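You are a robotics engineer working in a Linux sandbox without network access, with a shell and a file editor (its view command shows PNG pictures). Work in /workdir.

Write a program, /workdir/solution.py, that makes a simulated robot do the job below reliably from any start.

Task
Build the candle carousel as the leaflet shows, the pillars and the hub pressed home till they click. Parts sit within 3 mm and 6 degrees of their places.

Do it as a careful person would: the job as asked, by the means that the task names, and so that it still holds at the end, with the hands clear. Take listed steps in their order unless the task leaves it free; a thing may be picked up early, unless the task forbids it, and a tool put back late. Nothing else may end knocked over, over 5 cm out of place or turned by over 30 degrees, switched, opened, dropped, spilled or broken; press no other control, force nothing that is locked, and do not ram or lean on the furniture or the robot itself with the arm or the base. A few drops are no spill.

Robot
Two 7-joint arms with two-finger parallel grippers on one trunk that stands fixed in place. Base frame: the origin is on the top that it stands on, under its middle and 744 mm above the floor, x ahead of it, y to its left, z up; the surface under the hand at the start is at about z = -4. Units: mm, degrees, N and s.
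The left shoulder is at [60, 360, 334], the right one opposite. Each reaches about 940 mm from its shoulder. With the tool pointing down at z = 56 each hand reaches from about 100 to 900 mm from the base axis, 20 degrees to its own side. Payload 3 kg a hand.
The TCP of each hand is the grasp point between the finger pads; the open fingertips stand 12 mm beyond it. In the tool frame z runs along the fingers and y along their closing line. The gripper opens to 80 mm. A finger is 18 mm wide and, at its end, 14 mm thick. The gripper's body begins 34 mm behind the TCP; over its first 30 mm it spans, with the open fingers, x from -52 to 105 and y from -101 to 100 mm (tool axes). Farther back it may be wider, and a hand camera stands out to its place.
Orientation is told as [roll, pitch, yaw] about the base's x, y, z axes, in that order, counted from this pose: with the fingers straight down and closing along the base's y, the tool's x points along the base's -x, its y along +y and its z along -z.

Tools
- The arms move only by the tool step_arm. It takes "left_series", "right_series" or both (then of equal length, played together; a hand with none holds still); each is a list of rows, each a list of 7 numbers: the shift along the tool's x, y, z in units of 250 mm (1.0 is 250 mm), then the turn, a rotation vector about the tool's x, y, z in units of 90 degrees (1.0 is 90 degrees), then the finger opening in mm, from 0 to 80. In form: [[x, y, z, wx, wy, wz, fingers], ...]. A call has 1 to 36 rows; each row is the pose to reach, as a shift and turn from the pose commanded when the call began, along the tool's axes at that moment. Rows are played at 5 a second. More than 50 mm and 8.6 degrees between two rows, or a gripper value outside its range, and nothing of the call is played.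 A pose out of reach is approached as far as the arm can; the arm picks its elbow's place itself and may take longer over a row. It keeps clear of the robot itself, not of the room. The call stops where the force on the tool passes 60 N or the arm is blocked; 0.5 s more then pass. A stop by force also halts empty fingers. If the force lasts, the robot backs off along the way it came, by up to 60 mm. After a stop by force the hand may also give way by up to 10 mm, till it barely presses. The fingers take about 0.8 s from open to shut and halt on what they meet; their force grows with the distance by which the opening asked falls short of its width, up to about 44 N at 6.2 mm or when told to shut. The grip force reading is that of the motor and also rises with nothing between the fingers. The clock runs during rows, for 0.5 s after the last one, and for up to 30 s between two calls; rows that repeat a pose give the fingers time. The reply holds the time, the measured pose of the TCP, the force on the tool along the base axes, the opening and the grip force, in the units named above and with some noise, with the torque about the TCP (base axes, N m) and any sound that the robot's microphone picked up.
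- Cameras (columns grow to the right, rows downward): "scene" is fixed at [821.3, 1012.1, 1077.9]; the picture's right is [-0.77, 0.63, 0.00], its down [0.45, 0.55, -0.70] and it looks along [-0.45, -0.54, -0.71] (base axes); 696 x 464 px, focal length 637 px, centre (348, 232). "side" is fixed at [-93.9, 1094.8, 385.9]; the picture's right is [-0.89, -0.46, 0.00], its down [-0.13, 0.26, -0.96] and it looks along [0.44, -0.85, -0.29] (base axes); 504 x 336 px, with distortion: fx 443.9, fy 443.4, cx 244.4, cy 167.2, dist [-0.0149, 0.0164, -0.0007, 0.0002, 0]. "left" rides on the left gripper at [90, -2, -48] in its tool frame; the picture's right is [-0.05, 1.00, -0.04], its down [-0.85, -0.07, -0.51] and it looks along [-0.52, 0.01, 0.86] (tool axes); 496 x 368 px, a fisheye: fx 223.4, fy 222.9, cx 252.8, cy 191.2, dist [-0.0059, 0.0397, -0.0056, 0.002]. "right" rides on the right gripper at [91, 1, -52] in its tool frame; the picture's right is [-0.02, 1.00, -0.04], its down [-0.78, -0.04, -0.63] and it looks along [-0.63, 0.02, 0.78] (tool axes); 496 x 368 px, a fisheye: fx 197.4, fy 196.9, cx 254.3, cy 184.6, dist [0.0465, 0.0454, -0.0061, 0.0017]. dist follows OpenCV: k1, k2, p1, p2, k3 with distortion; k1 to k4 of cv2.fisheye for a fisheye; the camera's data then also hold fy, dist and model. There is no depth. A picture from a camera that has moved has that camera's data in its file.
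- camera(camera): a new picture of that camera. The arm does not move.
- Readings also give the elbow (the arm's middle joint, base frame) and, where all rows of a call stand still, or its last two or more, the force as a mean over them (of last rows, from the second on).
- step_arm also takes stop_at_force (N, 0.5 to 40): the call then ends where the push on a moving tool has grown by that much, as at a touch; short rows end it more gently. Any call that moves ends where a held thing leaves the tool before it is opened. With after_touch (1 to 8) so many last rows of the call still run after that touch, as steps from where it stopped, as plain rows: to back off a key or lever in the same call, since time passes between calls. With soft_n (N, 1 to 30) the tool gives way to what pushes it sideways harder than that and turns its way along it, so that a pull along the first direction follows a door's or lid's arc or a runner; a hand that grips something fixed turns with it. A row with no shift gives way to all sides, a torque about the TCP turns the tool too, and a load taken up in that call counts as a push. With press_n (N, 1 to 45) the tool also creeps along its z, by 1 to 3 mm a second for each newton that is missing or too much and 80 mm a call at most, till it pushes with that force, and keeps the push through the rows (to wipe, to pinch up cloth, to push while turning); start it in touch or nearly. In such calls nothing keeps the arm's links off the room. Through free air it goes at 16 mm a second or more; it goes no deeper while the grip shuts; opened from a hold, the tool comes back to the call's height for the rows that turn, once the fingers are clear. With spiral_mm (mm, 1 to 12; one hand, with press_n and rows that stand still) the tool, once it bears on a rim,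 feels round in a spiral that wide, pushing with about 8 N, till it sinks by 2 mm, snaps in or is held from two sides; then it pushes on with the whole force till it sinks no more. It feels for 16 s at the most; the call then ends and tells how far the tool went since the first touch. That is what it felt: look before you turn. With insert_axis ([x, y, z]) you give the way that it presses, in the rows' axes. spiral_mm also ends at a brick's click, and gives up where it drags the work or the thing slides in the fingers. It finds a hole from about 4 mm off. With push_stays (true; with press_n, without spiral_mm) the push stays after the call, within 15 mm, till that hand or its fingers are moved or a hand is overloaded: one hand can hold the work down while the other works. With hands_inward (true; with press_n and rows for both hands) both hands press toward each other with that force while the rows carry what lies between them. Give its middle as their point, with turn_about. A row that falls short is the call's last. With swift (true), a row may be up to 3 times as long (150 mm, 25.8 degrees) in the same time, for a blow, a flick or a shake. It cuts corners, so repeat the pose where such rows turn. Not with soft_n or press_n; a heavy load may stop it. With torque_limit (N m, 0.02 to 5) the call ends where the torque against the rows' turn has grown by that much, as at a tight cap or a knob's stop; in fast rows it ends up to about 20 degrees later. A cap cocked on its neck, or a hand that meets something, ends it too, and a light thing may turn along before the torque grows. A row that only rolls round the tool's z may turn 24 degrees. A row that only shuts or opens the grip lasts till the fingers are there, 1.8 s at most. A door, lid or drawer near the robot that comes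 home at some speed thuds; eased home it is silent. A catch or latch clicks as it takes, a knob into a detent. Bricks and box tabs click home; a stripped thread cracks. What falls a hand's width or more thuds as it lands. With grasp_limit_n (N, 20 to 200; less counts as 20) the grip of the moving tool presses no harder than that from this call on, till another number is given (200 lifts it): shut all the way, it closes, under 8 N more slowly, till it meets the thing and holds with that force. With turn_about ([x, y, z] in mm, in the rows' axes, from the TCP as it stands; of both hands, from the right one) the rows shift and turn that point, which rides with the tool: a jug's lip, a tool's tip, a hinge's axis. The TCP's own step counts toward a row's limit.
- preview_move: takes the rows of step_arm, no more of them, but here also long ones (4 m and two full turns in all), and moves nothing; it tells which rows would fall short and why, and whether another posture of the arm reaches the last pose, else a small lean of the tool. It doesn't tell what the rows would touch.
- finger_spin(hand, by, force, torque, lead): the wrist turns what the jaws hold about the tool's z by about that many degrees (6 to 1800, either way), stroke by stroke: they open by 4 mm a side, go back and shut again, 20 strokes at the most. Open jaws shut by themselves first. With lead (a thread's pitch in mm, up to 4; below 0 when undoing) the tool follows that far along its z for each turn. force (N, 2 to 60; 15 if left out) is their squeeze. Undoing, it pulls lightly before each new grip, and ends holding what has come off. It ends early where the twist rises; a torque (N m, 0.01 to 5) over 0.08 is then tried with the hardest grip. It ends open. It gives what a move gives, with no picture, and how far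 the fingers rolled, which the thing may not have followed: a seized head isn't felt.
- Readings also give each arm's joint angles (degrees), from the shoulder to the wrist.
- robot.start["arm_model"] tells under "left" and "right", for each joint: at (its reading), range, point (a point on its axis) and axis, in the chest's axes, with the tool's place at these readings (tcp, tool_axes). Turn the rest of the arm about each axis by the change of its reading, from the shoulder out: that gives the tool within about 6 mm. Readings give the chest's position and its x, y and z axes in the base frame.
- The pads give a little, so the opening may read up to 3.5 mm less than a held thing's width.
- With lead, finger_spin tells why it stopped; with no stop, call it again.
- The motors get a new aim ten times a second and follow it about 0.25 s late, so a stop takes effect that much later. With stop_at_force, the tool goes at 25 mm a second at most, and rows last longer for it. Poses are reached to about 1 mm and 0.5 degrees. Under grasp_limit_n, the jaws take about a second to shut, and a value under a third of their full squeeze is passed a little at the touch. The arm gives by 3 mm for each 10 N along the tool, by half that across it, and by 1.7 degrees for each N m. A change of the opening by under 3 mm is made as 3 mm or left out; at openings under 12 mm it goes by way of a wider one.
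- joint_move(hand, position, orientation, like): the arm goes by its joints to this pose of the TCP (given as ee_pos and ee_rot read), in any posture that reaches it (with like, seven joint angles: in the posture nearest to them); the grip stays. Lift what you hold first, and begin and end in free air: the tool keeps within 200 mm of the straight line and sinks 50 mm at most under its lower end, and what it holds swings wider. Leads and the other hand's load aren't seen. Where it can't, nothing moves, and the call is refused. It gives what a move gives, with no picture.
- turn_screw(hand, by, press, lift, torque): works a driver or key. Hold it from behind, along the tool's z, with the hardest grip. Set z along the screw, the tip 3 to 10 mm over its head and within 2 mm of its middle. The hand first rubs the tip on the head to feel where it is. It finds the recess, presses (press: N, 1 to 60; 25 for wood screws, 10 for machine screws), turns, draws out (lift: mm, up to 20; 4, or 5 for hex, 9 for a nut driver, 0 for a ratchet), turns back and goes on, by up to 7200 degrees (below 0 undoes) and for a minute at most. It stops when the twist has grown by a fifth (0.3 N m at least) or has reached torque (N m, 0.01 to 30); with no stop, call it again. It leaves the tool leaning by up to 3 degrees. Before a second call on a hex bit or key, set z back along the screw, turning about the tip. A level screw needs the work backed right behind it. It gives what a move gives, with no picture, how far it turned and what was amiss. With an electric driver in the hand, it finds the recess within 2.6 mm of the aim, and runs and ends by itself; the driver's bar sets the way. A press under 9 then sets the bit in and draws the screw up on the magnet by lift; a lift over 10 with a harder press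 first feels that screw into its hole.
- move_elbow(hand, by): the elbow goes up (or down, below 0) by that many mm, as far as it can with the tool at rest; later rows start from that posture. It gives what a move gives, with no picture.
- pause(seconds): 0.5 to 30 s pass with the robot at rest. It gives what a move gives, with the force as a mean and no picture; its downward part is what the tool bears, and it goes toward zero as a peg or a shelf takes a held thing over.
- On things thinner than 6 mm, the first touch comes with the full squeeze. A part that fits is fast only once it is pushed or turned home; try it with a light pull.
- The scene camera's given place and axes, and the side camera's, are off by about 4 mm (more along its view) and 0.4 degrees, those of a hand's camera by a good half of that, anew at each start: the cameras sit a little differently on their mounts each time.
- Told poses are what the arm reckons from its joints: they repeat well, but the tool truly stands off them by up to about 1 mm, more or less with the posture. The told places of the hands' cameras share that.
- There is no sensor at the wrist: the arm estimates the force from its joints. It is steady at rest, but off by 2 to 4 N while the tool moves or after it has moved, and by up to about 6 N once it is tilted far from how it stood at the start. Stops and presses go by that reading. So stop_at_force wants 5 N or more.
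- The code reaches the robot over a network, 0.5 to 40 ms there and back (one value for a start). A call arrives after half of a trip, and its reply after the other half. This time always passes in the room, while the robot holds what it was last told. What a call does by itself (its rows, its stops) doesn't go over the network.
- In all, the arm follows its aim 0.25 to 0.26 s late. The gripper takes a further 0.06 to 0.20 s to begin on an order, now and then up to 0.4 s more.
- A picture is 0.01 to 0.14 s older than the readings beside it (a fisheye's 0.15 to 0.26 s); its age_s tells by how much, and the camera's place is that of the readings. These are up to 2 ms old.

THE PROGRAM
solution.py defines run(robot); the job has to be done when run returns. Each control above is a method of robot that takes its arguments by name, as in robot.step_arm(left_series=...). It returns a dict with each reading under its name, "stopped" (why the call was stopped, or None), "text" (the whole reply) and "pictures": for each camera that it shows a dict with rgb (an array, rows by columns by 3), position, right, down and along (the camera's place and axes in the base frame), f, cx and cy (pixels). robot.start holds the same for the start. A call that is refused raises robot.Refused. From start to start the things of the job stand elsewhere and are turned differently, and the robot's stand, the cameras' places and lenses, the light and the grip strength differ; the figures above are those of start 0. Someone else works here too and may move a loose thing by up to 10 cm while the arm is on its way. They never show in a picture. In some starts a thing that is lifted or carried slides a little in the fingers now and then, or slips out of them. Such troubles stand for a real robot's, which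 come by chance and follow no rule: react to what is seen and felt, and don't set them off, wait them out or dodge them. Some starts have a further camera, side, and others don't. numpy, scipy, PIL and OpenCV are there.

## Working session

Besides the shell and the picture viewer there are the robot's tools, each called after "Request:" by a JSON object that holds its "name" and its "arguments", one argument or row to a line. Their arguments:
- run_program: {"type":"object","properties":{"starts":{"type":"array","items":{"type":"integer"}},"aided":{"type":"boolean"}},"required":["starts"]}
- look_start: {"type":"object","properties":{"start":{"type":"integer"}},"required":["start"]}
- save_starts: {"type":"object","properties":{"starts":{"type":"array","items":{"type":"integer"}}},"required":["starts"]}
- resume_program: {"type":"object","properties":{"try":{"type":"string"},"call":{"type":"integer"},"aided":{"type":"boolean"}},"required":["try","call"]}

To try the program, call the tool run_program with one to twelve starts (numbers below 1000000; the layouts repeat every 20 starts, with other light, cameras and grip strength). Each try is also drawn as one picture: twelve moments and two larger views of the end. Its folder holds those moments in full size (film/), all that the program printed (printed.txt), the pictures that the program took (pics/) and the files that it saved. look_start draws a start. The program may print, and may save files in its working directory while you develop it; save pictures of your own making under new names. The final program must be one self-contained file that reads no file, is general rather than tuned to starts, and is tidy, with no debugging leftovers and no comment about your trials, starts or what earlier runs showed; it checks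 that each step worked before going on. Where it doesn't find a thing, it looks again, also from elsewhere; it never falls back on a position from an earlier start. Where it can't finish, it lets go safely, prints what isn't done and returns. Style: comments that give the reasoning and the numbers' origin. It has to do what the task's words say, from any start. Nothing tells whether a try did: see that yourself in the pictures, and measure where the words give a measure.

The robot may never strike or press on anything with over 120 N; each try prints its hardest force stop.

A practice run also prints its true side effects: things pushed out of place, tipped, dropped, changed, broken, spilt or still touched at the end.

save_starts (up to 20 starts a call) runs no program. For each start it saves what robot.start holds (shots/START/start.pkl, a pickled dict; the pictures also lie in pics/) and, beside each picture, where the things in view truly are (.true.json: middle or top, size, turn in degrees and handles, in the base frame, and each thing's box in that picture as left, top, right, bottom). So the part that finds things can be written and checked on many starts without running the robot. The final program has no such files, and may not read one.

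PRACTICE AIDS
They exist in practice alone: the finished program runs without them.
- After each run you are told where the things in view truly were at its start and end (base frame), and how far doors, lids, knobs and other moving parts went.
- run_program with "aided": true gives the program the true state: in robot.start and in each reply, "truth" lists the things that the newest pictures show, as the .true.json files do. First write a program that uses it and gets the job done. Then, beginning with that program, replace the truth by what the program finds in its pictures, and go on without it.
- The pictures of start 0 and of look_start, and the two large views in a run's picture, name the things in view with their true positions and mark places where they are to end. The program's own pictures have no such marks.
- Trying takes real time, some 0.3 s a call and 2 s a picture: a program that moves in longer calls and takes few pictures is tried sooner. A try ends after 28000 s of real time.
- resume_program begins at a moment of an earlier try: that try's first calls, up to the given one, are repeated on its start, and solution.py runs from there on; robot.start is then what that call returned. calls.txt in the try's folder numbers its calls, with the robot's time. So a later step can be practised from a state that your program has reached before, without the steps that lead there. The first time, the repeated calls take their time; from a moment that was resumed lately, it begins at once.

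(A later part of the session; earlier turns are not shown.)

```bash
cd /workdir; cat src/i_plan.py
```

```text
# ---------------------------------------------------------------------------
# Planning one part's move: which part, which seat, which arm, and from which side
# ---------------------------------------------------------------------------
class Seat:
    """A place on another thing. The part goes in over its last depth mm and fits again after period degrees."""

    def __init__(self, kind, owner, local, depth, period):
        self.kind, self.owner, self.local, self.depth, self.period = kind, owner, local, depth, period

    @property
    def pose(self):
        return self.owner.pose @ self.local

    def height_of(self, thing):
        return (inverse(self.pose) @ thing.pose)[2, 3]


# point: lies between the pads. width: of the part there. opening: on the way to it.
# tilts: of the hand against the part's axis, the best first. turns: about that axis. rolls: of the closing line toward it.
Grip = namedtuple("Grip", "point width opening tilts turns rolls", defaults=(range(0, 360, 6), (0,)))
STEEP = (0, 10, -10, 17, 24, -20, 32, 40, 48)
LEANING = (20, 25, 15, 30, 36, 42, 50, -20, -30, 8, -10, 0)  # the wrist leans away from the spindle
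VANE_BLOCK = (18.5, 0, 34)
# Each kind's grips, the best first; the higher ones keep the gripper's body over close neighbours.
GRIPS = {
    # Tall parts are held as far down as that body, 34 mm behind the TCP, allows.
    "spindle": [Grip((0, 0, 192), 6, 28, STEEP)],
    "pillar": [Grip((0, 0, 148), 16, 36, STEEP, range(0, 360, 12))],
    "disc": [Grip((0, 0, 34), 17, 32, STEEP), Grip((0, 0, 39), 17, 32, STEEP)],
    "toadstool": [Grip((0, 0, 41), 28, 44, LEANING), Grip((0, 0, 45), 28, 38, LEANING)],
    "bell": [Grip((0, 0, 39), 20, 40, LEANING), Grip((0, 0, 44), 19, 32, LEANING)],
    # At the rims of its tiers; its slopes would squeeze it out.
    "tree": [Grip((0, 0, 33.5), 22.8, 40, LEANING), Grip((0, 0, 49), 15.8, 30, LEANING)],
    "candle": [Grip((0, 0, z), 14, 30, LEANING, range(0, 360, 12)) for z in (56, 66)],
    "crown": [Grip((0, 0, 22), 28, 44, STEEP)],
    "hub": [Grip((0, 0, 34), 58, 76, STEEP, range(0, 360, 15)), Grip((0, 0, 42), 58, 70, STEEP)],
    "vane": [Grip(VANE_BLOCK, 12, 28, STEEP, (0, 180))],
}
# On its way down the spindle the disc is held from the side: below 65 degrees the spindle meets the camera.
SIDE_GRIP = Grip((0, 0, 28), 17, 28, (71,))
# A part that has fallen over is taken by its foot, which leaves the usual grip free for the other hand.
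UPENDED = [sign * tilt for tilt in (*range(100, 181, 10), *range(90, 39, -10)) for sign in (1, -1)]
FOOT_GRIPS = {
    **dict.fromkeys(SPOTS, [Grip((0, 0, 3.5), 22, 42, UPENDED)]),
    "spindle": [Grip((0, 0, z), 6, 24, UPENDED) for z in (60, 100, 140)],
    "pillar": [Grip((0, 0, z), 16.5, 34, UPENDED) for z in (95, 60)],
    "candle": [Grip((0, 0, z), 14, 30, UPENDED) for z in (22, 8)],
    "crown": [Grip(polar(50, angle, 4.5), 14.6, 32, UPENDED, (angle, angle + 180)) for angle in (90, 210, 330)],
    "hub": [Grip((0, 0, 1), 17, 34, UPENDED)],
    "vane": [Grip((0, 0, z), 8, 24, UPENDED, (90, 270)) for z in (5, 2)],
    "disc": [],
}
RACK_GRIP = Grip((0, 0, 27), 22, 46, (0,))
HAND_GAP = 130  # from this far apart one hand goes straight to the other
EASY_REACH = 300  # nearer to its shoulder a hand comes down to the table only with a tilt of 20 degrees or more


class Stand:
    """The hand at one end of a move: at grasp in the frame of its subject, which is a thing or a seat."""

    def __init__(self, arm, subject, grasp, opening, rise, balls):
        self.arm, self.subject, self.grasp, self.rise, self.balls = arm, subject, grasp, rise, balls
        self.tool, self.cost, hand = subject.pose @ grasp, np.inf, arm.hand(opening)
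        loose = isinstance(subject, Thing) and subject.parent is None
        if loose:  # a part that lies flat is taken with the very tips, which just clear its ground
            sunk = subject.skin[:, 2].min() + 1 - apply(self.tool, hand.skin)[:, 2].min()
            if sunk > 13:
                return
            self.tool = shifted(self.tool, UP * max(sunk, 0))
            self.grasp = inverse(subject.pose) @ self.tool
        wrist = apply(self.tool, (0, 0, -215)) - arm.chain.shoulder
        if norm(wrist[:2]) > 200 and norm(wrist) < 800:
            body = apply(self.tool, hand.skin[hand.skin[:, 2] < -30])
            clutter = arm.world.table + (RACK_TOP if loose else RIM_TOP)
            gap = min(arm.gap(hand, self.tool, balls), body[:, 2].min() - clutter)
            # The pictures place things to 2 mm; from 14 mm on, more room is worth nothing.
            if gap > 2:
                self.cost = max(14 - gap, 0) ** 2 / 6 + max(norm(wrist) - 620, 0) / 15
                self.cost += abs(wrap(bearing(self.tool[:3, 1]) - 90 - bearing(wrist))) / 120  # the wrist's roll
                self.cost += 10 * sum(np.abs((self.tool - T) / (1, 1, 1, 50)).max() < 0.4 for T in arm.world.failures)

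    @property
    def retreat(self):
        """The shifts by which the hand leaves a part that it has placed; from the side it first clears the spindle."""
        if isinstance(self.subject, Thing):
            return []
        back = -30 * self.tool[:3, 2]
        return [back, back + 45 * UP] if self.subject.kind == "disc" and self.subject.depth else [45 * UP]

    @cached_property
    def posture(self):
        """The joints rise mm above this stand, if the arm can come straight down from there; else None.

        Near the shoulder, or in the other hand, a part can be reached only along the tilted fingers.
        """
        arm, back = self.arm, -self.tool[:3, 2]
        ways = [UP, back / back[2]] if isinstance(self.subject, Thing) and back[2] > 0.6 else [UP]
        if self.subject is arm.other.held:
            ways = [back]
        for way, joints in product(ways, arm.chain.postures(self.tool)):
            lifts = np.linspace(0, self.rise, 3 + int(self.rise / 80))
            for shift in [*self.retreat, *np.outer(lifts, way)]:
                T = shifted(self.tool, shift)
                joints = arm.chain.solve(T, joints)
                if not arm.chain.is_easy(joints) or arm.link_gap(joints, self.balls) < 8:
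                    break
                if shift[:2].any() and arm.gap(arm.hand(40), T, self.balls) < 2:
                    break
            else:
                if arm.can_leave(joints, self.balls):
                    return joints
        return None

    def confirm(self, tool):
        """The clearances hold only near the pose for which they were worked out."""
        change = inverse(self.tool) @ tool
        if norm(change[:3, 3]) > 12 or norm(turn_of(change[:3, :3])) > 10:
            raise Changed("a close look calls for another plan")

    @property
    def strain(self):
        """What the posture adds to the cost: a swung or folded elbow, a twisted or straight wrist leave few ways out."""
        if self.posture is None:
            return np.inf
        _, _, swing, fold, twist, bend, _ = self.posture
        excess = abs(swing) - 15, fold - 160, fold - 168, abs(twist) - 50, 10 - bend
        return np.maximum(excess, 0) @ (0.2, 0.3, 2, 0.1, 0.3)


Move = namedtuple("Move", "cost pick place grip")
NO_MOVE = Move(np.inf, None, None, None)


def cheapest(moves, best):
    """The cheapest of these moves and the best one so far; postures take long to find, so they come last."""
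    for move in sorted(moves, key=lambda move: move.cost):
        cost = move.cost
        for end in filter(None, (move.pick, move.place)):
            cost += end.strain if cost < best.cost else 0
        if cost < best.cost:
            best = move._replace(cost=cost)
    return best


def grasp_of(grip, scale, turned, tilt, roll=0):
    return pose(vec(*grip.point) * scale, turn(UP * turned) @ turn((roll, 0, 0)) @ tool_axes(0, tilt))


def plan_picks(world, arm, things, grip, grasps):
    """Yields (key, stand) for the grasps, on each of the things, at which the open hand has room."""
    shape, giver, hand = things[0].shape, arm.other, arm.hand(grip.opening)
    for thing in things:
        in_rack = thing.kind == "vane" and not world.is_fallen("vane", thing.pose)  # its grip ends just above that
        balls = arm.fixtures([thing] + world.all("tray") * in_rack)
        for key, grasp in grasps.items():
            rise = HAND_GAP if giver.held else max(thing.skin[:, 2].max() - (thing.pose @ grasp)[2, 3] + 35, 50)
            stand = Stand(arm, thing, grasp, grip.opening, rise, balls)
            if stand.cost < np.inf:
                room = shape.clearance(hand, stand.grasp)
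                for opening in (giver.width, giver.width + 10) if giver.held else ():
                    room = min(room, 0.5 * giver.hand(opening).clearance(hand, thing.local @ grasp) - 0.5)
                stand.cost += 2 * max(3 - room, 0)
                if room > 0.5:
                    yield key, stand


def plan_move(world, arms, things, seats, grips):
    """The cheapest move of one of the things to one of the seats; a part that is held already has no pick."""
    holder, grip, best = next((arm for arm in arms if arm.held), None), grips[0], NO_MOVE
    # The part will have left its old place, and the side grip is made to pass the spindle.
    passed = things + (world.all("spindle") if grip is SIDE_GRIP else [])
    for rank, tilt in enumerate(grip.tilts[:1] if holder else grip.tilts):
        for arm in [holder] if holder else sorted(arms, key=lambda arm: arm.is_parked):
            reluctance = 2 * rank + arm.is_parked
            if reluctance >= best.cost:
                continue
            if holder:  # a vane fits only one way round
                turns = [0] if arm.held.kind == "vane" else grip.turns
                grasps = {turned: upright((0, 0, 0), turned) @ inverse(arm.held.local) for turned in turns}
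                picks = [(0, None, 0)]
            else:
                grasps = {turned: grasp_of(grip, world.scale, turned, tilt) for turned in grip.turns}
                picks = [(turned, stand, stand.cost) for turned, stand in plan_picks(world, arm, things, grip, grasps)
                         if reluctance + stand.cost < best.cost]
            balls, opening, moves = arm.fixtures(passed), (arm.width if holder else grip.width) + 7, []
            for seat, turned in product(seats, grasps):
                fitting = [(pick, cost) for azimuth, pick, cost in picks if (azimuth - turned) % seat.period == 0]
                if fitting:
                    place = Stand(arm, seat, grasps[turned], opening, seat.depth + 25, balls)
                    moves += [Move(reluctance + cost + place.cost, pick, place, grip) for pick, cost in fitting]
            best = cheapest(moves, best)
    return best if best.place or holder or len(grips) < 2 else plan_move(world, arms, things, seats, grips[1:])


def ground_grasps(grip, scale, lying):
    """The wide gripper gets down to a lying part only from above and with its closing line about level."""
    grasps = {key: grasp_of(grip, scale, *key) for key in product(grip.turns, grip.tilts, grip.rolls)}
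    return {key: T for key, T in grasps.items() if abs((lying @ T)[2, 1]) < 0.15 < -(lying @ T)[2, 2]}


def plan_rescue(world, arms, thing):
    """A pick of a fallen part by its foot; else, to move it to where there is room, by its middle or its ends."""
    grips, height, best = FOOT_GRIPS[thing.kind], 2 * thing.shape.middle[2] / world.scale, NO_MOVE
    stopgaps = [grip._replace(tilts=[*STEEP, *UPENDED]) for grip in GRIPS[thing.kind]]
    if thing.kind in SPOTS:
        stopgaps.append(Grip((0, 0, height / 2), height, height + 16, (0,), rolls=(90, -90, 80, -80, 100, -100)))
    for (rank, grip), arm in product(enumerate(grips + stopgaps), arms):
        reluctance = 40 * (rank >= len(grips))
        if reluctance < best.cost:
            picks = plan_picks(world, arm, [thing], grip, ground_grasps(grip, world.scale, thing.pose))
            best = cheapest([Move(reluctance + stand.cost + grip.tilts.index(tilt) / 3, stand, None, grip)
                             for (_, tilt, _), stand in picks], best)
    return best


def plan_rest(world, arm, lying):
    """A move that sets the held part, as it was lying, on the bare table between the trays.

    Its pick is the one to follow, for which there has to be room too.
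    """
    thing, base, balls, moves = arm.held, world.the("base"), arm.fixtures(), []
    lying = shifted(lying, -vec(*apply(lying, thing.shape.middle)[:2], apply(lying, thing.shape.skin)[:, 2].min()))
    grip = (FOOT_GRIPS[thing.kind] * int(lean_of(lying) > 45) + GRIPS[thing.kind])[0]
    again = min(ground_grasps(grip, world.scale, lying).values(), key=lambda T: (lying @ T)[2, 2],
                default=inverse(thing.local))
    for x, y, yaw in product(range(180, 601, 30), (-30, 0, 30), range(0, 360, 20)):
        seat = Seat(thing.kind, base, inverse(base.pose) @ upright((x, y, world.table), yaw) @ lying, 0, 360)
        if arm.gap(thing.shape, seat.pose, balls) > 15:
            place = Stand(arm, seat, inverse(thing.local), arm.width + 16, 50, balls)
            pick = Stand(arm, seat, again, grip.opening, 50, balls)
            moves.append(Move(place.cost + pick.cost, pick, place, grip))
    return cheapest(moves, NO_MOVE)


def meeting_poses(arm):
    """Yields tool poses, over the carousel, at which the held part points to the other hand as far as the fingers do."""
    foot = -arm.held.local[:3, 2]
    facing, half = np.copysign(1, foot[0]), angle_between(foot, UP) / 2
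    for more, swing in product((0, 20, -20), (0, 30, -30)):
        yield pose((400, 0, 400), tool_axes(swing - 90 * arm.side * facing, -facing * min(half + more, 85)))


def plan_tray_path(world, arm, vanes):
    """Two poses through which the tray can be slid so that these vanes are far enough from the shoulder, or None."""
    tray, shoulder = world.the("tray"), arm.chain.shoulder
    balls = world.obstacles([tray, *world.on_tray()])
    balls = balls[balls[:, 2] < world.table + 40]
    balls[:, 2] = world.table + 2
    grips = apply(inverse(tray.pose), [apply(vane.pose, VANE_BLOCK) for vane in vanes])

    def moved(x, y, yaw):
        return shifted(tray.pose @ upright((0, 0, 0), yaw), (x, y, 0))

    def gaps(T):
        """To each ball, and to the plate under the arm, which ends 100 mm ahead of the shoulder."""
        return np.r_[tray.shape.distance(apply(inverse(T), balls[:, :3])) - balls[:, 3],
                     apply(T, tray.shape.skin)[:, 0].min() - shoulder[0] - 100]

    needed = np.minimum(gaps(tray.pose) - 2, 15)
    # The table reaches over 200 mm beyond the tray's far and outer sides. A degree of turn counts like 4 mm.
    goals = sorted(grid(range(0, 201, 20), range(-160, 21, 20), (0, 15, 30)), key=lambda goal: norm(goal * (1, 1, 4)))
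    for distance, goal in product((EASY_REACH + 20, EASY_REACH - 10, EASY_REACH - 40), goals[1:]):
        if norm((apply(moved(*goal), grips) - shoulder)[:, :2]).min() > distance:
            for corner in goal * [(0.5, 0.5, 0.5), (0.4, 1, 0.5), (0.2, 1, 0), (0, 1, 0)]:
                way = [*np.linspace(goal, corner, 6), *np.linspace(corner, 0, 6)]
                if all((gaps(moved(*point)) > needed).all() for point in way):
                    return [moved(*corner), moved(*goal)]
    return None


def plan_tray_grip(world, arm, path):
    """The best stand at an empty hole of the rack from which the hand can follow the tray's path."""
    tray, stands = world.the("tray"), []
    balls, beyond = arm.fixtures([tray]), arm.fixtures([tray, *world.on_tray()])
    for x, yaw in product((125, 75, 25, -25), (0, 180)):
        grasp = pose((vec(x, 0, 0) + RACK_GRIP.point) * world.scale, tool_axes(yaw))
        stand = Stand(arm, tray, grasp, RACK_GRIP.opening, 50, balls)
        if stand.cost + stand.strain < np.inf:
            if all(arm.chain.is_easy(arm.chain.solve(T @ grasp, stand.posture))
                   and arm.gap(arm.hand(RACK_GRIP.opening), T @ grasp, beyond) > 15 for T in path):
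                stands.append(stand)
    if not stands:
        raise Failed("the hand can't take the tray")
    return min(stands, key=lambda stand: stand.cost + stand.strain)
```

```bash
cd /workdir; cat src/g_world.py src/j_survey.py; cat src/c_kin.py
```

```text
# ---------------------------------------------------------------------------
# What is known of the table: every thing's pose, found in pictures
# ---------------------------------------------------------------------------
TRAY_FLOOR = 4.8  # above the table
RIM_TOP, RACK_TOP = 16.0, 27.0  # trays and racks aren't sought; only the fingers go lower than these
RACKED = ("spindle", "candle", "pillar", "vane")  # they stand in the holes of racks
THREADED = ("disc", "crown", "hub")  # they go over the spindle
RACK = Shape(rod("brown", 12, 0, RACK_TOP))  # what hides their feet
TALLEST = 240.0  # the spindle in its bearing; the leaflet is higher only far back
# How many there are of each. They are sought in this order: the bold ones explain their colours first.
COUNTS = {"base": 1, "leaflet": 1, "disc": 1, "crown": 1, "hub": 1, "vane": 6, "pillar": 3, "tree": 1, "candle": 3,
          "toadstool": 1, "bell": 1, "spindle": 1, "tray": 1}
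FLAT = ("base", "leaflet", "tray")  # they stand on the table itself and are never lifted
# After this turn about its axis a thing looks the same. The others are round.
PERIODS = {"base": 120, "crown": 120, "hub": 60, "disc": 360, "vane": 360, "leaflet": 360, "tray": 360, "block": 90}
TABLE = vec(360, 0, 0), (280, 780)  # middle and half sides of what the arms can reach
SEEN = 0.55  # things that are there agree with their outline by 0.7 or more, look-alikes by under 0.5


class Thing:
    """It lies loose (no parent), is held (an arm) or is mounted on another thing."""

    def __init__(self, kind, shape, T, lost=False):
        self.kind, self.shape = kind, shape
        self.parent, self.local, self.seat = None, T, None
        self.lost = lost  # it has left the pose that is kept here
        self.staged = False  # it has been put down once to be gripped anew
        self.doubts = 0  # how often it was taken for gone and found in its place

    @property
    def pose(self):
        return self.local if self.parent is None else self.parent.pose @ self.local

    @pose.setter
    def pose(self, T):
        self.local = T if self.parent is None else inverse(self.parent.pose) @ T

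    @property
    def middle(self):
        return apply(self.pose, self.shape.middle)

    def attach(self, parent, seat=None):
        T = self.pose
        self.parent, self.seat = parent, seat
        self.pose = T

    @property
    def is_lost(self):
        return self.lost or (isinstance(self.parent, Thing) and self.parent.is_lost)

    @property
    def skin(self):
        return apply(self.pose, self.shape.skin)


def nearest(views, point, count=3):
    shown = [view for view in views if view.shows(view.pixels(point))]
    return sorted(shown, key=lambda view: norm(view.eye - point))[:count]


def likeliest(sightings):
    return max(sightings, key=lambda seen: seen.agreement)


def shows_spindle(views, T):
    """Any straight edge fits the spindle's outline, so its colours must show too: a brass collar on a grey rod."""
    collar, shaft = apply(T, grid(range(-4, 5, 2), range(-4, 5, 2), range(24, 31))), apply(T, grid([0], [0], range(40, 170)))
    return np.mean([likeness(View.sample(view.tint, view.pixels(collar)), PAINT["brass"]).max() > 0.5
                    and np.median(norm(View.sample(view.tint, view.pixels(shaft))[:, :2])) < 0.1 for view in views]) > 0.6


class World:
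    def __init__(self):
        self.things = []
        self.table = -4.0  # as the task says; the base then tells it better
        self.surveyed = False
        self.failures = []  # tool poses at which something went wrong
        self.shapes = {}
        self.resize(0.96)

    @property
    def floor(self):
        """Up to this height there may be things that aren't known."""
        tops = [thing.skin[:, 2].max() if thing.parent else self.table + TRAY_FLOOR + thing.shape.skin[:, 2].max()
                for thing in self.things if thing.is_lost]
        return max([self.table + (TRAY_FLOOR if self.surveyed else TALLEST), *tops])

    def resize(self, scale):
        self.scale = scale
        self.shapes.update({kind: Shape(solids, scale) for kind, solids in SOLIDS.items() if kind != "leaflet"})
        for thing in self.things:
            thing.shape = self.shapes[thing.kind]

    def all(self, kind):
        return [thing for thing in self.things if thing.kind == kind]

    def the(self, kind):
        if not self.all(kind):
            raise Failed(f"the {kind} was not found")
        return self.all(kind)[0]

    def resting(self, without=()):
        """The things whose places are known and that no hand holds."""
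        return [thing for thing in self.things if thing not in without and not thing.is_lost
                and (thing.parent is None or isinstance(thing.parent, Thing))]

    def on_tray(self):
        """The loose parts that lie on the right tray."""
        tray = self.the("tray")
        return [thing for thing in self.resting() if thing.parent is None and thing.kind not in FLAT
                and tray.shape.distance(apply(inverse(tray.pose), [thing.middle]) * (1, 1, 0) + UP)[0] < 0]

    def solids(self, without=()):
        return [(thing.shape, thing.pose) for thing in self.resting(without)]

    def obstacles(self, without=()):
        """Balls (x, y, z, radius) that cover the things."""
        balls = [np.zeros((0, 4))]
        steadied = any(crown.seat for crown in self.all("crown"))
        for thing in self.resting(without):
            points, radius = thing.shape.skin, 0
            if thing.kind == "leaflet":
                sheet = apply(SHEET, grid([0], range(-207, 208, 18), range(0, 300, 17)))
                points, radius = np.vstack([sheet, grid(range(0, 200, 18), (-207, 207), [0])]) * thing.shape.scale, 8
            elif thing.kind == "spindle" and thing.seat and not steadied:
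                radius = 0.015 * points[:, 2]  # it wobbles in its bearing
            balls.append(np.c_[apply(thing.pose, points), np.zeros(len(points)) + radius])
        return np.vstack(balls)

    def stances(self, kind):
        """The poses, over the origin, in which this kind of thing is laid out."""
        foot = 0 if kind in FLAT else {"crown": 11, "vane": 13.2}.get(kind, TRAY_FLOOR)  # on rests, in a rack
        lean = {"spindle": 2.5, "vane": 2}.get(kind, 0)  # the play in their holes
        if kind in ("leaflet", "tray"):
            yaws = range(-40, 41, 4)
        elif kind in PERIODS:
            yaws = range(0, PERIODS[kind], 10 if kind in ("disc", "hub") else 6)
        else:
            yaws = range(0, 360, 30) if lean else [0]
        return [pose(UP * (self.table + foot), turn(UP * yaw) @ turn((0, lean, 0))) for yaw in yaws]

    def tumbles(self, kind):
        """The poses, over the origin, in which it may lie after a fall: on the table, on something or across its edge."""
        shape, poses = self.shapes[kind], []
        rests = shape.rests
        if kind not in ("vane", "crown"):  # the others look the same however far they have rolled
            rests = {round(3 * down[2]): down for down in rests}.values()
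        beds = [(0, ground) for ground in (3, 14, 26, 38)] + [(slope, 3) for slope in (-2, -1, 1, 2)]
        for down, (slope, ground) in product(rests, beds):
            axes = turn_onto(down + 1e-6, -UP)
            length = axes[:, 0 if kind == "vane" else 2]
            axes = turn(unit(np.cross(length + 1e-3, UP)) * slope * min(550 / shape.radius, 15)) @ axes
            T = pose((*-(axes @ shape.middle)[:2], self.table + ground - (shape.skin @ axes[2]).min()), axes)
            poses += [upright((0, 0, 0), yaw) @ T for yaw in range(0, 360, 6)]
        return poses

    def is_fallen(self, kind, T):
        return kind not in FLAT and (lean_of(T) > 7 or abs(T[2, 3] - self.stances(kind)[0][2, 3]) > 7)

    def sight_loose(self, kind, views, guess, without=(), reach=5.0):
        shape = self.shapes[kind]
        middle = apply(guess, shape.middle)
        views = nearest(views, middle, 6 if kind == "leaflet" else 3) or views[-2:]
        lean, guesses = 3 if kind in ("spindle", "vane") else 0.5, [guess]
        doubt, others = (6, 6, 2, lean, lean, 10 * (kind in PERIODS)), self.solids(without)
        if kind == "crown" or self.is_fallen(kind, guess):  # the crown often lies askew on its rests
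            doubt, reach = (6, 6, 6, 9, 9, doubt[5]), 1.6 * reach
        elif kind in RACKED:
            others.append((RACK, pose((*guess[:2, 3], self.table))))
            if kind == "spindle":
                guesses.append(best_lean(shape, views, apply(guess, RACK_TOP * UP), RACK_TOP, others))
        elif kind in ("leaflet", "tray"):
            doubt, reach = (15, 15, 0, 0, 0, 6), 3 * reach
        elif kind == "base":
            doubt = (6, 6, 3, 0, 0, 10)
        about = pose(middle, guess[:3, :3])
        return likeliest(Sighting([(shape, np.eye(4))], views, T, doubt, others, about, reach) for T in guesses)

    def is_free(self, shape, T):
        """Whether a shape can be at T without reaching into a known thing; the tray's holes aren't known."""
        for other, place in self.solids(self.all("tray")) if shape is not self.shapes["tray"] else []:
            if norm(apply(place, other.middle) - apply(T, shape.middle)) < other.radius + shape.radius:
                for a, b, into in ((shape, other, inverse(place) @ T), (other, shape, inverse(T) @ place)):
                    if b.distance(apply(into, [point for point, _ in a.core])).min() < -1:
                        return False
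        return True

    def search(self, kind, views, centre, span, count=1, fallen=False):
        """Up to count sightings, near centre, of things of this kind that aren't known yet."""
        shape, found, tried = self.shapes[kind], [], 0
        if kind == "spindle" and not fallen:
            return self.search_spindle(views, centre, span)
        for guess in likely_places(shape, views, self.tumbles(kind) if fallen else self.stances(kind), centre, span):
            if not self.is_free(shape, guess):
                continue
            if fallen or kind in SPOTS:  # their patches of colour place them only to a centimetre
                middle, doubt = apply(guess, shape.middle), (4, 4, 4, 6, 6, 6) if fallen else (6, 6, 0, 0, 0, 0)
                guess = hunt(shape, nearest(views, middle), guess, doubt, pose(middle), self.solids())
            seen = self.sight_loose(kind, views, guess)
            if 0.3 < seen.agreement < 0.8:
                seen = self.sight_loose(kind, views, seen.pose)
            if kind == "disc" and seen.agreement > 0.3:  # only the colours of its spots tell these turns apart
                seen = likeliest(self.sight_loose(kind, views, seen.pose @ upright((0, 0, 0), yaw)) for yaw in (0, 120, 240))
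            if seen.agreement > SEEN and self.is_free(shape, seen.pose):
                if kind != "spindle" or shows_spindle([line.view for line in seen.lines], seen.pose):
                    found.append(seen)
            found.sort(key=lambda seen: -seen.agreement)
            middles = [apply(seen.pose, shape.middle) for seen in found]
            found = [seen for k, seen in enumerate(found)
                     if all(norm(middles[k] - better) > (30 if kind == "vane" else 12) for better in middles[:k])]
            tried += 1
            if tried > (3 if kind in FLAT else 20) + count or sum(seen.agreement > 0.75 for seen in found) >= count:
                break
        return found[:count]

    def add_missing(self, views, kinds=COUNTS, least=SEEN):
        """Seeks all over the table what hasn't been found yet; tells whether all is known then."""
        for kind in kinds:
            missing = COUNTS[kind] - len(self.all(kind))
            if missing:
                found = self.search_leaflet(views) if kind == "leaflet" else self.search(kind, views, *TABLE, missing)
                self.things += [Thing(kind, self.shapes[kind], seen.pose) for seen in found
                                if seen.agreement > least or kind in ("spindle", *FLAT)]
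        return all(len(self.all(kind)) == COUNTS[kind] for kind in kinds)

    def search_spindle(self, views, centre, span):
        """Steel may be as grey as the table, so the spindle is sought where its block seems to be."""
        found = []
        for block in self.search("block", views, centre, span, 3):
            seen = self.sight_loose("spindle", views, block.pose)
            found += [(2 * block.agreement + seen.agreement, seen)] if seen.agreement > 0.35 else []
        return [max(found, key=lambda pair: pair[0])[1]] if found else []

    def search_leaflet(self, views):
        """It stands behind the base, and its size varies apart from that of the parts."""
        found = []
        for size in (0.97, 1.0, 1.03, 0.94, 1.06, 0.91, 1.09):
            self.shapes["leaflet"] = shape = Shape(SOLIDS["leaflet"], size)
            found += [(seen, shape) for seen in self.search("leaflet", views, self.the("base").middle + (330, 0, 0), 260)]
            if any(seen.agreement > 0.8 for seen, _ in found):
                break
        if not found:
            return []
        seen, self.shapes["leaflet"] = max(found, key=lambda pair: pair[0].agreement)
        return [seen]

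    def is_gone(self, thing, view):
        """Whether the view shows plainly that a thing is no longer where it was."""
        if norm(thing.middle - view.eye) > 420 or thing.doubts > 1 or thing.parent or thing.kind == "leaflet":
            return False
        line = Outline(view, thing.shape, thing.pose, self.solids([thing]) + view.load)
        if len(line.points) < max(15, 0.4 * line.whole):
            return False
        scores, count = line.scores(moved_copies(thing.pose, grid(range(-4, 5), range(-4, 5), [0])), count=50)
        return scores.max() < 0.3 * count

    def rack_has_risen(self, thing, start, before, after):
        """Whether a part that was lifted from start jams in its rack, whose picture then has moved with it."""
        top = grid(range(-40, 41, 2), range(-40, 41, 2), [RACK_TOP]) + (*start[:2, 3], self.table)
        free, looks = True, []
        for view, T, points in ((before, start, top), (after, thing.pose, top),
                                (after, thing.pose, apply(thing.pose @ inverse(start), top))):
            free &= np.isinf(view.cast(thing.shape, T, points)[0]) & np.isinf(view.cast(view.hand, view.tool, points)[0])
            looks.append(View.sample(view.tint, view.pixels(points)))
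        stayed, risen = (norm(look - looks[0])[free].sum() for look in looks[1:])
        self.ratio = risen / stayed, free.sum()  # DEV
        return risen < 0.55 * stayed  # the tray's floor, which shows around a small rack, brings the two closer

    def sight_mounted(self, thing, views):
        """The base, or a part on it, together with the parts that are fixed to that one."""
        fixed = [other for other in self.things if other.parent is thing
                 and (thing.kind in ("disc", "hub") or other.kind == "pillar")]
        members = [(thing.shape, np.eye(4))] + [(other.shape, other.local) for other in fixed]
        others = self.solids([thing, *fixed])
        if thing.kind == "base":
            return Sighting(members, views, thing.pose, (6, 6, 0.1, 0, 0, 5), others, reach=5)
        if thing.kind == "spindle":  # it leans in its bearing
            guesses = thing.pose, thing.seat.pose, best_lean(thing.shape, views, thing.seat.pose[:3, 3], 0, others)
            return likeliest(Sighting(members, views, T, (1, 1, 0.5, 2, 2, 0), others, reach=7) for T in guesses)
        # The play in its seat is small, so each fit starts from the seat's middle.
        guess = pose(thing.seat.pose[:3, 3], thing.pose[:3, :3])
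        doubt = (1.5, 1.5, 1, 2, 2, 6 * (thing.kind in PERIODS))
        seen = Sighting(members, views, guess, doubt, others, reach=5)
        if thing.kind in ("disc", "hub") and seen.agreement < 0.8:  # they spin freely, so every turn is tried
            def score(yaw):
                T = guess @ upright((0, 0, 0), yaw)
                found = [Outline(view, shape, T, others + view.load, 5, offset).scores(T[None], 4)
                         for shape, offset in members]
                return sum(score[0] for score, _ in found) / (3 + sum(count for _, count in found)) - abs(yaw) / 2000
            view = max(views, key=lambda view: sum(len(line.points) for line in seen.lines if line.view is view))
            spun = Sighting(members, views, guess @ upright((0, 0, 0), max(range(-180, 180, 6), key=score)),
                            doubt, others, reach=5)
            if spun.agreement > seen.agreement + 0.05:
                return spun
        return seen


# ---------------------------------------------------------------------------
# Keeping the picture of the table true: the first survey, and the search for what has moved
# ---------------------------------------------------------------------------
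class Lookout:
    def __init__(self, world, arms):
        self.world, self.arms = world, arms

    def sweep(self, arm, x=350, height=365):
        """Views of this arm's half of the table; tilted by 30 degrees, its camera looks straight down."""
        arm.other.park()
        views = [arm.look_from(arm.viewpoint(vec(x + ahead, y * arm.side, height + up), 0, tilt)
                               for up in (0, 60, 160) for ahead, tilt in ((0, 30), (50, 30), (0, 15)))
                 for y in (540, 370, 200, 30)]
        return [view for view in views if view]

    def survey(self):
        """Finds every thing, the table's height, the parts' scale and the cameras' true places."""
        world, views = self.world, []
        # The arm that stands farther out has the freer way.
        for arm in sorted(self.arms, key=lambda arm: -arm.side * arm.pose[1, 3]):
            arm.park()
        for arm in self.arms:
            own = self.sweep(arm)
            arm.camera.gains = np.median([white_balance(view.rgb) for view in own], axis=0)
            for view in own:
                view.balance()
            find_pads(arm.camera, own)
            views += own
        for x, least in ((250, 0.68), (480, 0.64), (None, 0.6)):  # doubtful finds wait for more views
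            if (world.all("base") or self.find_base(views)) and world.add_missing(views, least=least):
                break
            if x:
                views += [view for arm in self.arms[::-1] for view in self.sweep(arm, x)]
        for kind, count in COUNTS.items():  # what is still missing may have fallen over, or moved between the views
            for _ in range(count - len(world.all(kind))):
                if kind in FLAT:
                    raise Missing(f"the {kind} was not found")
                world.things.append(Thing(kind, world.shapes[kind], world.the("base").pose, lost=True))
        self.find_lost(self.arms[0])
        world.surveyed = True
        for arm, size_doubt in zip(self.arms[::-1], (0.02, 0.001)):
            self.calibrate_camera(arm, size_doubt)
        for thing in world.things:
            seen = world.sight_loose(thing.kind, views, thing.pose, [thing])
            if thing.kind != "base" and seen.agreement > SEEN:
                thing.pose = seen.pose

    def find_base(self, views):
        """The sizes vary by some percent, so several are tried."""
        world = self.world
        for scale in (0.96, 0.93, 0.99, 0.90, 1.02):
            world.resize(scale)
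            if world.add_missing(views, ["base"]):
                base = world.the("base")
                for arm in self.arms:
                    own = nearest([view for view in views if view.camera is arm.camera], base.middle)
                    self.adopt(*calibrate(arm.camera, own, base.shape, base.pose, 0.03))
                return True
        return False

    def adopt(self, base_pose, size):
        self.world.the("base").pose = base_pose
        self.world.table = base_pose[2, 3]
        self.world.resize(self.world.scale * size)

    def calibrate_camera(self, arm, size_doubt):
        """Close views of the bare base, from both sides and with the fingers at several openings."""
        world, base = self.world, self.world.the("base")
        arm.other.park()
        for _ in range(3):
            heading, views = bearing(base.middle - arm.chain.shoulder), []
            for yaw, tilt, height, opening in ((-90, 0, 104, 80), (0, 40, 134, 50), (0, 0, 84, 20), (90, 0, 104, 80)):
                arm.grip(opening)
                view = arm.look_from(pose(base.pose[:3, 3] + polar(15, heading + yaw + swing, height + up),
                                          tool_axes(heading + yaw + swing, tilt + more))
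                                     for up in (0, 40, 90, 160) for more in (0, 20, -20) for swing in (0, 25, -25))
                if view and self.follow_moves(arm, view):
                    break
                views += [view] if view else []
            else:
                for _ in range(2):
                    self.adopt(*calibrate(arm.camera, views, base.shape, base.pose, size_doubt, world.solids([base])))
                return
        raise Failed("the base does not stay in its place")

    def follow_moves(self, arm, view):
        """Finds again whatever the view shows to have left its place; tells whether the arm went to look."""
        gone = [thing for thing in self.world.things if self.world.is_gone(thing, view)]
        for thing in gone:
            print(f"the {thing.kind} is not where it was")
            thing.lost = True
        self.find_lost(arm)
        return bool(gone)

    def watch(self, arm):
        """A view in which all things are where they were."""
        view = arm.look()
        if self.follow_moves(arm, view):
            raise Changed("something was moved")
        return view

    def find_lost(self, arm):
        """Seeks each lost thing under its last place, from more and more sides, and then all over the table."""
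        for thing in [thing for thing in self.world.things if thing.lost]:
            views, last = [], vec(*thing.middle[:2], self.world.table + 20)
            arm.other.park()
            for sides, span, least in (((-50, 50), 150, 0.72), ((0, 100), 250, 0.68)):
                views += arm.look_around(last, sides=sides)
                if views and self.locate(thing, views, last, span, least):
                    break
            else:
                for x, least in ((350, 0.65), (230, 0.6), (480, SEEN)):
                    views += self.sweep(arm.other, x) + self.sweep(arm, x)
                    if self.locate(thing, views, *TABLE, least):
                        break
                else:
                    raise Missing(f"the {thing.kind} was not found")

    def locate(self, thing, views, centre, span, least):
        """Tells whether the views show the lost thing, standing or fallen, with at least this agreement."""
        world = self.world
        guesses = [thing.pose]
        if thing.kind in ("pillar", "candle"):  # their holes let them lean by up to some 12 degrees
            guesses.append(hunt(thing.shape, views[:4], thing.pose, (2, 2, 1, 8, 8, 0), thing.pose @ pose(12 * UP)))
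        seen = likeliest([*(world.sight_loose(thing.kind, views, T) for T in guesses),
                          *world.search(thing.kind, views, centre, span)])
        if thing.kind not in FLAT and seen.agreement < 0.8:
            seen = likeliest([seen, *world.search(thing.kind, views, centre, span, fallen=True)])
        if seen.agreement > least:
            T = seen.pose
            if thing.kind == "base":  # of the turns that look alike, the nearest keeps the mounted parts right
                T = T @ upright((0, 0, 0), -120 * round((bearing(T[:3, 0]) - bearing(thing.pose[:3, 0])) / 120))
                T[2, 3] = world.table
            thing.doubts += norm(T[:3, 3] - thing.pose[:3, 3]) < 5
            thing.pose, thing.lost = T, False
        return not thing.lost

class Chain:
    """An arm's kinematics, from robot.start["arm_model"]; it serves to choose postures."""

    def __init__(self, model, chest):
        self.zero = np.array(model["at"], float)
        self.low, self.high = np.array(model["range"], float).T
        self.points = apply(chest, model["point"])
        self.axes = unit(np.array(model["axis"], float) @ chest[:3, :3].T)
        tool = Rotation.from_matrix(np.array(model["tool_axes"], float).T).as_matrix()
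        self.tool = chest @ pose(model["tcp"], tool)
        self.shoulder = self.points[0]

    def forward(self, joints):
        """The tool's pose, and a point on each joint's axis with that axis."""
        R, t = np.eye(3), np.zeros(3)
        points, axes = np.empty((7, 3)), np.empty((7, 3))
        for i, change in enumerate(joints - self.zero):
            points[i], axes[i] = R @ self.points[i] + t, R @ self.axes[i]
            R = R @ turn(self.axes[i] * change)
            t = points[i] - R @ self.points[i]
        return pose(t, R) @ self.tool, points, axes

    def is_easy(self, joints):
        """Whether every joint has some degrees left; nearer to a limit the robot swings its elbow out."""
        return joints is not None and np.minimum(joints - self.low, self.high - joints).min() > 2.5

    def solve(self, goal, seed, tidying=0):
        """Joints near seed that reach goal, or None.

        For the first tidying steps the spare freedom raises the elbow (third joint to 0) and avoids limits.
        """
        joints = np.array(seed, float)
        for step in range(tidying + 30):
            T, points, axes = self.forward(joints)
            # 300 mm of shift count like one radian of turn.
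            miss = np.r_[(goal[:3, 3] - T[:3, 3]) / 300, cv2.Rodrigues(goal[:3, :3] @ T[:3, :3].T)[0].ravel()]
            if step > tidying and norm(miss) < 0.002:
                return joints
            J = np.vstack([np.cross(axes, T[:3, 3] - points).T / 300, axes.T])
            back = J.T @ np.linalg.inv(J @ J.T + 0.002 * np.eye(6))
            change = np.degrees(back @ miss)
            if step < tidying:
                wish = np.clip(joints, self.low + 20, self.high - 20) - joints
                wish[2] = -0.4 * joints[2]
                change += wish - back @ (J @ wish)
            change *= min(1.0, 25 / max(np.abs(change).max(), 1e-9))
            joints = np.clip(joints + change, self.low + 1, self.high - 1)
        return None

    def postures(self, goal):
        """The distinct elbow-up postures that reach goal, the least twisted forearm first."""
        found = []
        heading = bearing(goal[:3, 3] - 200 * goal[:3, 2] - self.shoulder) * self.axes[0, 2]
        for twist in (0, 100, -100):
            seed = vec(heading, 0, 0, 130, twist, 60, -45)
            # The last joint only rolls the tool, so its seed follows from the roll that is missing.
            T, _, axes = self.forward(seed)
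            x_axis = turn_onto(goal[:3, 2], T[:3, 2]) @ goal[:3, 0]
            seed[6] += np.degrees(np.arctan2(np.cross(T[:3, 0], x_axis) @ axes[6], T[:3, 0] @ x_axis))
            joints = self.solve(goal, seed, tidying=14)
            # With a straight wrist and a twisted forearm the arm can hardly lift the tool.
            if not self.is_easy(joints) or abs(joints[2]) > 20 or (joints[5] < 8 and abs(joints[4]) > 30):
                continue
            if all(norm(joints - other) > 40 for other in found):
                found.append(joints)
        return sorted(found, key=lambda joints: abs(joints[4]))
```

```bash
cd /workdir; bash dev/pp.sh 044_start49 130 200 220; python3 dev/calls.py 044_start49 left 150 185
```

```text
[133 193s] held disc agr 0.89 n 388 tcp [-0. -0.5 -0. ] rot [-0. 0. 0.] foot [-0. -0.5 -0. ] w 14.8 |  [ 0.5 -0.6 0.2] foot 53.0 tilt 1 yaw -62.0
[139 198s] held disc agr 0.89 n 388 tcp [ 0. 0. -0.] rot [ 0.1 -0. 0.1] foot [ 0. -0. -0.] w 14.8 |  [ 1.2 -0.5 -0.1] foot 37.0 tilt 0 yaw -62.0
[143 201s] feel miss [-0.2 -0.1 1.4] dF [-1.4 -0.9 4.6]
[147 204s] check disc agr 0.94 n 440 in seat [-0.3 -0.2 -0.3] lean 0.2 yaw -120.3 |  [ 0.5 -0.5 -0.4] foot 28.0 tilt 0 yaw -62.0
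[150 211s] PICK disc left [215. 26. 54.] yaw 88 tilt 71 cost 4.2 q [ 48. 8. -2. 169. 134. 69. 2.] cpu 38
[156 220s] sight disc agr 0.95 n 120 d [ 0.8 0.4 -0.1] rot [ 0.1 -0. -0.2] in seat [-0.1 -0.1 -0.1] lean 0.1 yaw -120.3 |  [-0.3 -0.9 -0.2] foot 28.0 tilt 0 yaw -62.0
[158 223s] feel miss [ 0.4 -0.7 0.3] dF [-0.7 0.5 -1.5]
[160 224s] sight disc agr 0.95 n 387 d [ 0. 0.1 -0.3] rot [ 0. -0.1 -0.1] in seat [-0.2 -0.1 -0.4] lean 0.2 yaw -120.4 |  [-0.3 -1. 0. ] foot 28.0 tilt 0 yaw -62.0
[166 229s] width 15.1 exp 15.8
[166 229s] PLACE disc left [275. -10. 66.] yaw -32 tilt 71 cost 13.5 q [ 50. 27. 0. 100. 20. 121. 17.] cpu 39
[171 238s] !! disc: the left arm stopped: out of reach
[171 238s] PLACE disc left [275. -9. 66.] yaw 88 tilt 71 cost 13.1 q [ 47. -21. 1. 164. 120. 48. 34.] cpu 39
[173 241s] !! disc: the left arm stopped: out of reach
[173 241s] PLACE disc left [275. -10. 66.] yaw -32 tilt 71 cost 23.5 q [ 50. 27. 0. 100. 20. 121. 17.] cpu 40
[175 244s] !! disc: the left arm stopped: out of reach
[175 244s] !! disc: the left arm has no free way
[175 244s] PLACE disc left [275. -9. 66.] yaw 88 tilt 71 cost 23.1 q [ 47. -21. 1. 164. 120. 48. 34.] cpu 41
[177 247s] !! disc: the left arm stopped: out of reach
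[177 247s] PLACE disc left [275. -10. 66.] yaw -32 tilt 71 cost 33.5 q [ 50. 27. 0. 100. 20. 121. 17.] cpu 42
[179 250s] !! disc: the left arm stopped: out of reach
[179 250s] PLACE disc left [275. -9. 66.] yaw 64 tilt 71 cost 14.0 q [ 38. -12. 0. 156. 89. 68. 38.] cpu 43
[181 253s] !! disc: the left arm stopped: out of reach
[181 253s] !! disc: the left arm has no free way
[181 253s] PLACE disc left [275. -9. 66.] yaw -2 tilt 71 cost 18.3 q [ 41. 18. -0. 116. 39. 108. 29.] cpu 44
[183 256s] !! disc: the left arm stopped: out of reach
[183 256s] PLACE disc left [275. -10. 66.] yaw -68 tilt 71 cost 22.6 q [ 63. 30. -0. 95. -6. 126. -5.] cpu 45
[185 259s] !! disc: the left arm stopped: out of reach
[185 259s] PLACE disc left [275. -9. 66.] yaw 22 tilt 71 cost 23.7 q [ 36. 8. -0. 131. 54. 95. 34.] cpu 46
[187 262s] !! disc: the left arm stopped: out of reach
[187 262s] !! disc: the left arm has no free way
[187 262s] PLACE disc left [275. -9. 66.] yaw 64 tilt 71 cost 24.0 q [ 38. -12. 0. 156. 89. 68. 38.] cpu 47
[189 266s] !! disc: the left arm stopped: out of reach
[189 266s] PLACE disc left [275. -9. 66.] yaw -2 tilt 71 cost 28.3 q [ 41. 18. -0. 116. 39. 108. 29.] cpu 48
[191 269s] !! disc: the left arm stopped: out of reach
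[191 269s] PLACE disc left [274. -9. 66.] yaw 154 tilt 71 cost 24.6 q [ 74. -20. -1. 164. -116. 50. -35.] cpu 49
[193 272s] !! disc: the left arm stopped: out of reach
[193 272s] !! disc: the left arm has no free way
[195 281s] feel miss [ 0. -0.3 34.8] dF [-1.3 0.7 0.1]
[200 292s] !! Not done: the left arm has no free way; not mounted: disc, toadstool, bell, tree, candle, candle, candle, pillar, pillar, pillar, crown, hub, vane, vane, vane, vane, vane, vane
[200 292s] RETURNED
 
150 joint 240.1 689.9 470.0 F 0.5 0.3 0.3 w 21.4 q -60 -33 -1 130 0 83 -1 
151 step_ 240.1 690.0 470.0 F 0.4 0.2 0.4 w 28.4 q -60 -33 -1 130 0 83 -1 [0.0, 0.0, 0.0]
152 joint 466.1 249.0 386.8 F -0.3 -1.2 0.0 w 28.4 q -3 -31 0 150 62 63 16 
153 joint 227.9 -0.5 264.0 F -0.1 -0.1 0.7 w 28.4 q 52 -28 4 170 126 44 34 
154 step_ 215.3 26.2 104.5 F -0.1 0.2 0.9 w 28.4 q 46 8 1 169 134 69 2 [-159.6, 13.3, 27.2]
155 pause 215.8 25.9 104.8 F 0.1 -0.2 0.7 w 28.4 q 46 8 1 169 134 69 2 
157 step_ 216.6 26.9 89.3 F 0.3 -0.1 1.8 w 28.4 q 45 13 0 167 133 71 0 [-14.6, -0.7, 4.5]
158 step_ 216.7 26.1 54.5 F -0.4 0.4 0.3 w 28.4 q 44 22 0 164 133 75 -4 [-33.1, 0.3, 11.6]
159 pause 216.6 26.1 54.6 F -0.5 0.5 0.2 w 28.4 q 44 22 0 164 133 75 -4 
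161 step_ 215.8 26.7 53.6 F -0.9 0.4 0.8 w 28.4 q 44 22 0 164 134 75 -5 [-0.9, 0.3, -0.5]
162 step_ 216.4 27.6 53.2 F -0.8 0.0 0.7 w 28.4 q 44 22 0 164 134 75 -5 [0.2, -0.5, -0.3]
163 step_ 216.7 26.0 54.3 F -0.2 0.1 -0.2 w 28.4 q 44 22 0 164 134 75 -5 [0.9, 0.1, 0.4]
164 step_ 216.5 27.5 54.4 F 0.6 -0.2 0.0 w 28.4 q 44 22 0 164 134 75 -5 [-0.7, 0.4, -0.7]
165 step_ 216.5 27.5 54.5 F 0.3 0.1 0.4 w 15.1 q 44 22 0 164 134 75 -5 [0.0, 0.0, 0.0]
166 step_ 216.1 28.0 61.6 F -0.1 -0.6 -1.0 w 15.1 q 44 20 0 165 134 74 -4 [7.6, 0.0, -2.6]
167 step_ 215.2 27.4 101.8 F -1.4 -0.8 0.2 w 15.1 q 45 9 2 169 134 69 2 [37.8, -0.0, -13.2]
168 step_ 217.1 65.5 115.1 F -0.9 0.3 0.1 w 14.9 q 41 3 -2 174 126 69 3 [0.0, 0.0, -40.0]
169 step_ 217.7 66.2 155.4 F 0.6 -0.2 -1.3 w 14.9 q -66 54 88 169 124 19 -24 [37.8, -0.0, -13.1]
170 step_ 217.3 65.4 196.7 F 0.2 0.2 0.8 w 14.9 q -73 58 100 171 128 12 -21 [151.0, -0.8, -52.3] left hand out of reach, approached as far as the arm can: row 2 (row 2: the arm would meet the robot's body; short by 39.0 mm and 0.0 degrees)
171 pause 217.5 65.4 196.6 F 0.2 0.2 0.7 w 14.9 q -73 58 100 171 128 12 -21 
172 step_ 217.5 65.4 196.6 F 0.2 0.2 0.7 w 14.9 q -73 58 100 171 128 12 -21 [112.7, -0.4, -39.5] left hand out of reach, approached as far as the arm can: row 1 (row 1: the arm would meet the robot's body; short by 39.0 mm and 0.0 degrees)
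173 pause 217.5 65.4 196.6 F 0.2 0.1 0.7 w 14.9 q -73 58 100 171 128 12 -21 
174 step_ 217.5 65.4 196.6 F 0.2 0.0 0.7 w 14.9 q -73 58 100 171 128 12 -21 [150.9, -0.4, -52.5] left hand out of reach, approached as far as the arm can: row 1 (row 1: the arm would meet the robot's body; short by 40.0 mm and 0.0 degrees)
175 pause 217.5 65.4 196.6 F 0.2 0.1 0.6 w 14.9 q -73 58 100 171 128 12 -21 
176 step_ 217.5 65.4 196.6 F 0.2 0.1 0.7 w 14.9 q -73 58 100 171 128 12 -21 [113.1, -0.3, -39.4] left hand out of reach, approached as far as the arm can: row 1 (row 1: the arm would meet the robot's body; short by 40.0 mm and 0.0 degrees)
177 pause 217.5 65.4 196.6 F 0.3 0.2 0.6 w 14.9 q -73 58 100 171 128 12 -21 
178 step_ 217.5 65.4 196.6 F 0.2 0.1 0.6 w 14.9 q -73 58 100 171 128 12 -21 [150.9, -0.4, -52.5] left hand out of reach, approached as far as the arm can: row 1 (row 1: the arm would meet the robot's body; short by 40.0 mm and 0.0 degrees)
179 pause 217.5 65.4 196.6 F 0.2 0.1 0.8 w 14.9 q -73 58 100 171 128 12 -21 
180 step_ 217.5 65.4 196.6 F 0.2 0.1 0.7 w 14.9 q -73 58 100 171 128 12 -21 [302.1, -0.6, -104.9] left hand out of reach, approached as far as the arm can: row 1 (row 1: the arm would meet the robot's body; short by 40.0 mm and 0.0 degrees)
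181 pause 217.5 65.4 196.6 F 0.3 0.2 0.8 w 14.9 q -73 58 100 171 128 12 -21 
182 step_ 217.5 65.4 196.6 F 0.3 0.2 0.8 w 14.9 q -73 58 100 171 128 12 -21 [188.7, -0.4, -65.6] left hand out of reach, approached as far as the arm can: row 1 (row 1: the arm would meet the robot's body; short by 40.0 mm and 0.0 degrees)
183 pause 217.5 65.4 196.6 F 0.2 0.1 0.8 w 14.9 q -73 58 100 171 128 12 -21 
184 step_ 217.5 65.4 196.6 F 0.3 0.2 0.8 w 14.9 q -73 58 100 171 128 12 -21 [150.9, -0.4, -52.5] left hand out of reach, approached as far as the arm can: row 1 (row 1: the arm would meet the robot's body; short by 40.0 mm and 0.0 degrees)
185 pause 217.5 65.4 196.6 F 0.2 0.2 0.8 w 14.9 q -73 58 100 171 128 12 -21 
```

```bash
cd /workdir; cat dev/snapl.py; cat dev/gaps.py | head -40; cat dev/build.py; python3 - <<'E'
import pickle
s=pickle.load(open('runs/044_start49/snaps.pkl','rb')) if False else None
E
ls runs/044_start49
```

```text
"load(run,n): the Builder of a snapshot, with the current src"
import subprocess,pickle,io,zlib,os
def load(run,n):
    p=f'/tmp/sl_{os.getpid()}.py'; subprocess.run(['python3','/workdir/dev/build.py','out='+p],capture_output=True)
    G={'__name__':'sol'}; exec(compile(open(p).read(),p,'exec'),G)
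    class R: n=0; clock=0; truth=None
    G['REC']=R()
    b=G['Un'](io.BytesIO(zlib.decompress(pickle.load(open(f'/workdir/runs/{run}/snaps.pkl','rb'))[n]))).load()
    G['upgrade'](b)
    return G,b
"gaps.py run from to [limit]: recorded clearances of links and hands to things"
import pickle,sys,re
from snapl import load
run=sys.argv[1]; a,z=map(int,sys.argv[2:4]); lim=float(sys.argv[4]) if len(sys.argv)>4 else 25
S=pickle.load(open(f'/workdir/runs/{run}/snaps.pkl','rb')); n=max(k for k in S if k<=a)
G,b=load(run,n); globals().update({k:v for k,v in G.items() if k not in('print','__name__','run')})
L=pickle.load(open(f'/workdir/runs/{run}/log.pkl','rb')); w=b.world
m=re.search(r'^RESUME=\((\d+)',open(f'/workdir/runs/{run}/solution.py').read(),re.M); n0=int(m[1]) if m else 0
for i,(nm,k,o) in enumerate(L):
    if a<=i+n0<=z and isinstance(o,dict) and 'left_ee_pos' in o and nm not in('pause','camera'):
        for arm in b.arms:
            arm.read(o); links=arm.links(arm.joints); out=[]
            for t in w.resting():
                g=cdist(links[:,:3],t.skin).min(1)-links[:,3]; h=arm.hand(arm.width).distance(apply(inverse(arm.pose),t.skin)).min()
                if min(g.min(),h)<lim and t.kind not in('base','disc','spindle'): out.append(f'{t.kind}{t.pose[:2,3].round()} link{g.argmin()} {g.min():.0f} hand {h:.0f}')
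            if out: print(i+n0,arm.name,arm.pose[:3,3].round(),'wrist',links[1,:3].round(),'cheek',links[2,:3].round(),*out)
"build.py [final] [stop=kind] [resume=run:call]"
import sys,glob,pickle,base64
o=dict(a.split('=') if '=' in a else (a,1) for a in sys.argv[1:])
src='\n\n\n'.join(open(f).read().strip('\n') for f in sorted(glob.glob('/workdir/src/*.py')))+'\n'
if 'final' not in o:
    R=None
    if 'resume' in o:
        r,n=o['resume'].split(':'); R=(int(n),base64.b64encode(pickle.load(open(f'/workdir/runs/{r}/snaps.pkl','rb'))[int(n)]).decode())
    src+=open('/workdir/dev/hooks.py').read()+f"STOP_AT={o.get('stop')!r}\nRESUME={R!r}\n"
    if 'extra' in o: src+=open(o['extra']).read()
compile(src,'s','exec'); open(o.get('out','/workdir/solution.py'),'w').write(src); print(len(src.split('\n')),'lines')
calls.txt
film
film.png
log.pkl
pics
printed.txt
snaps.pkl
solution.py
```

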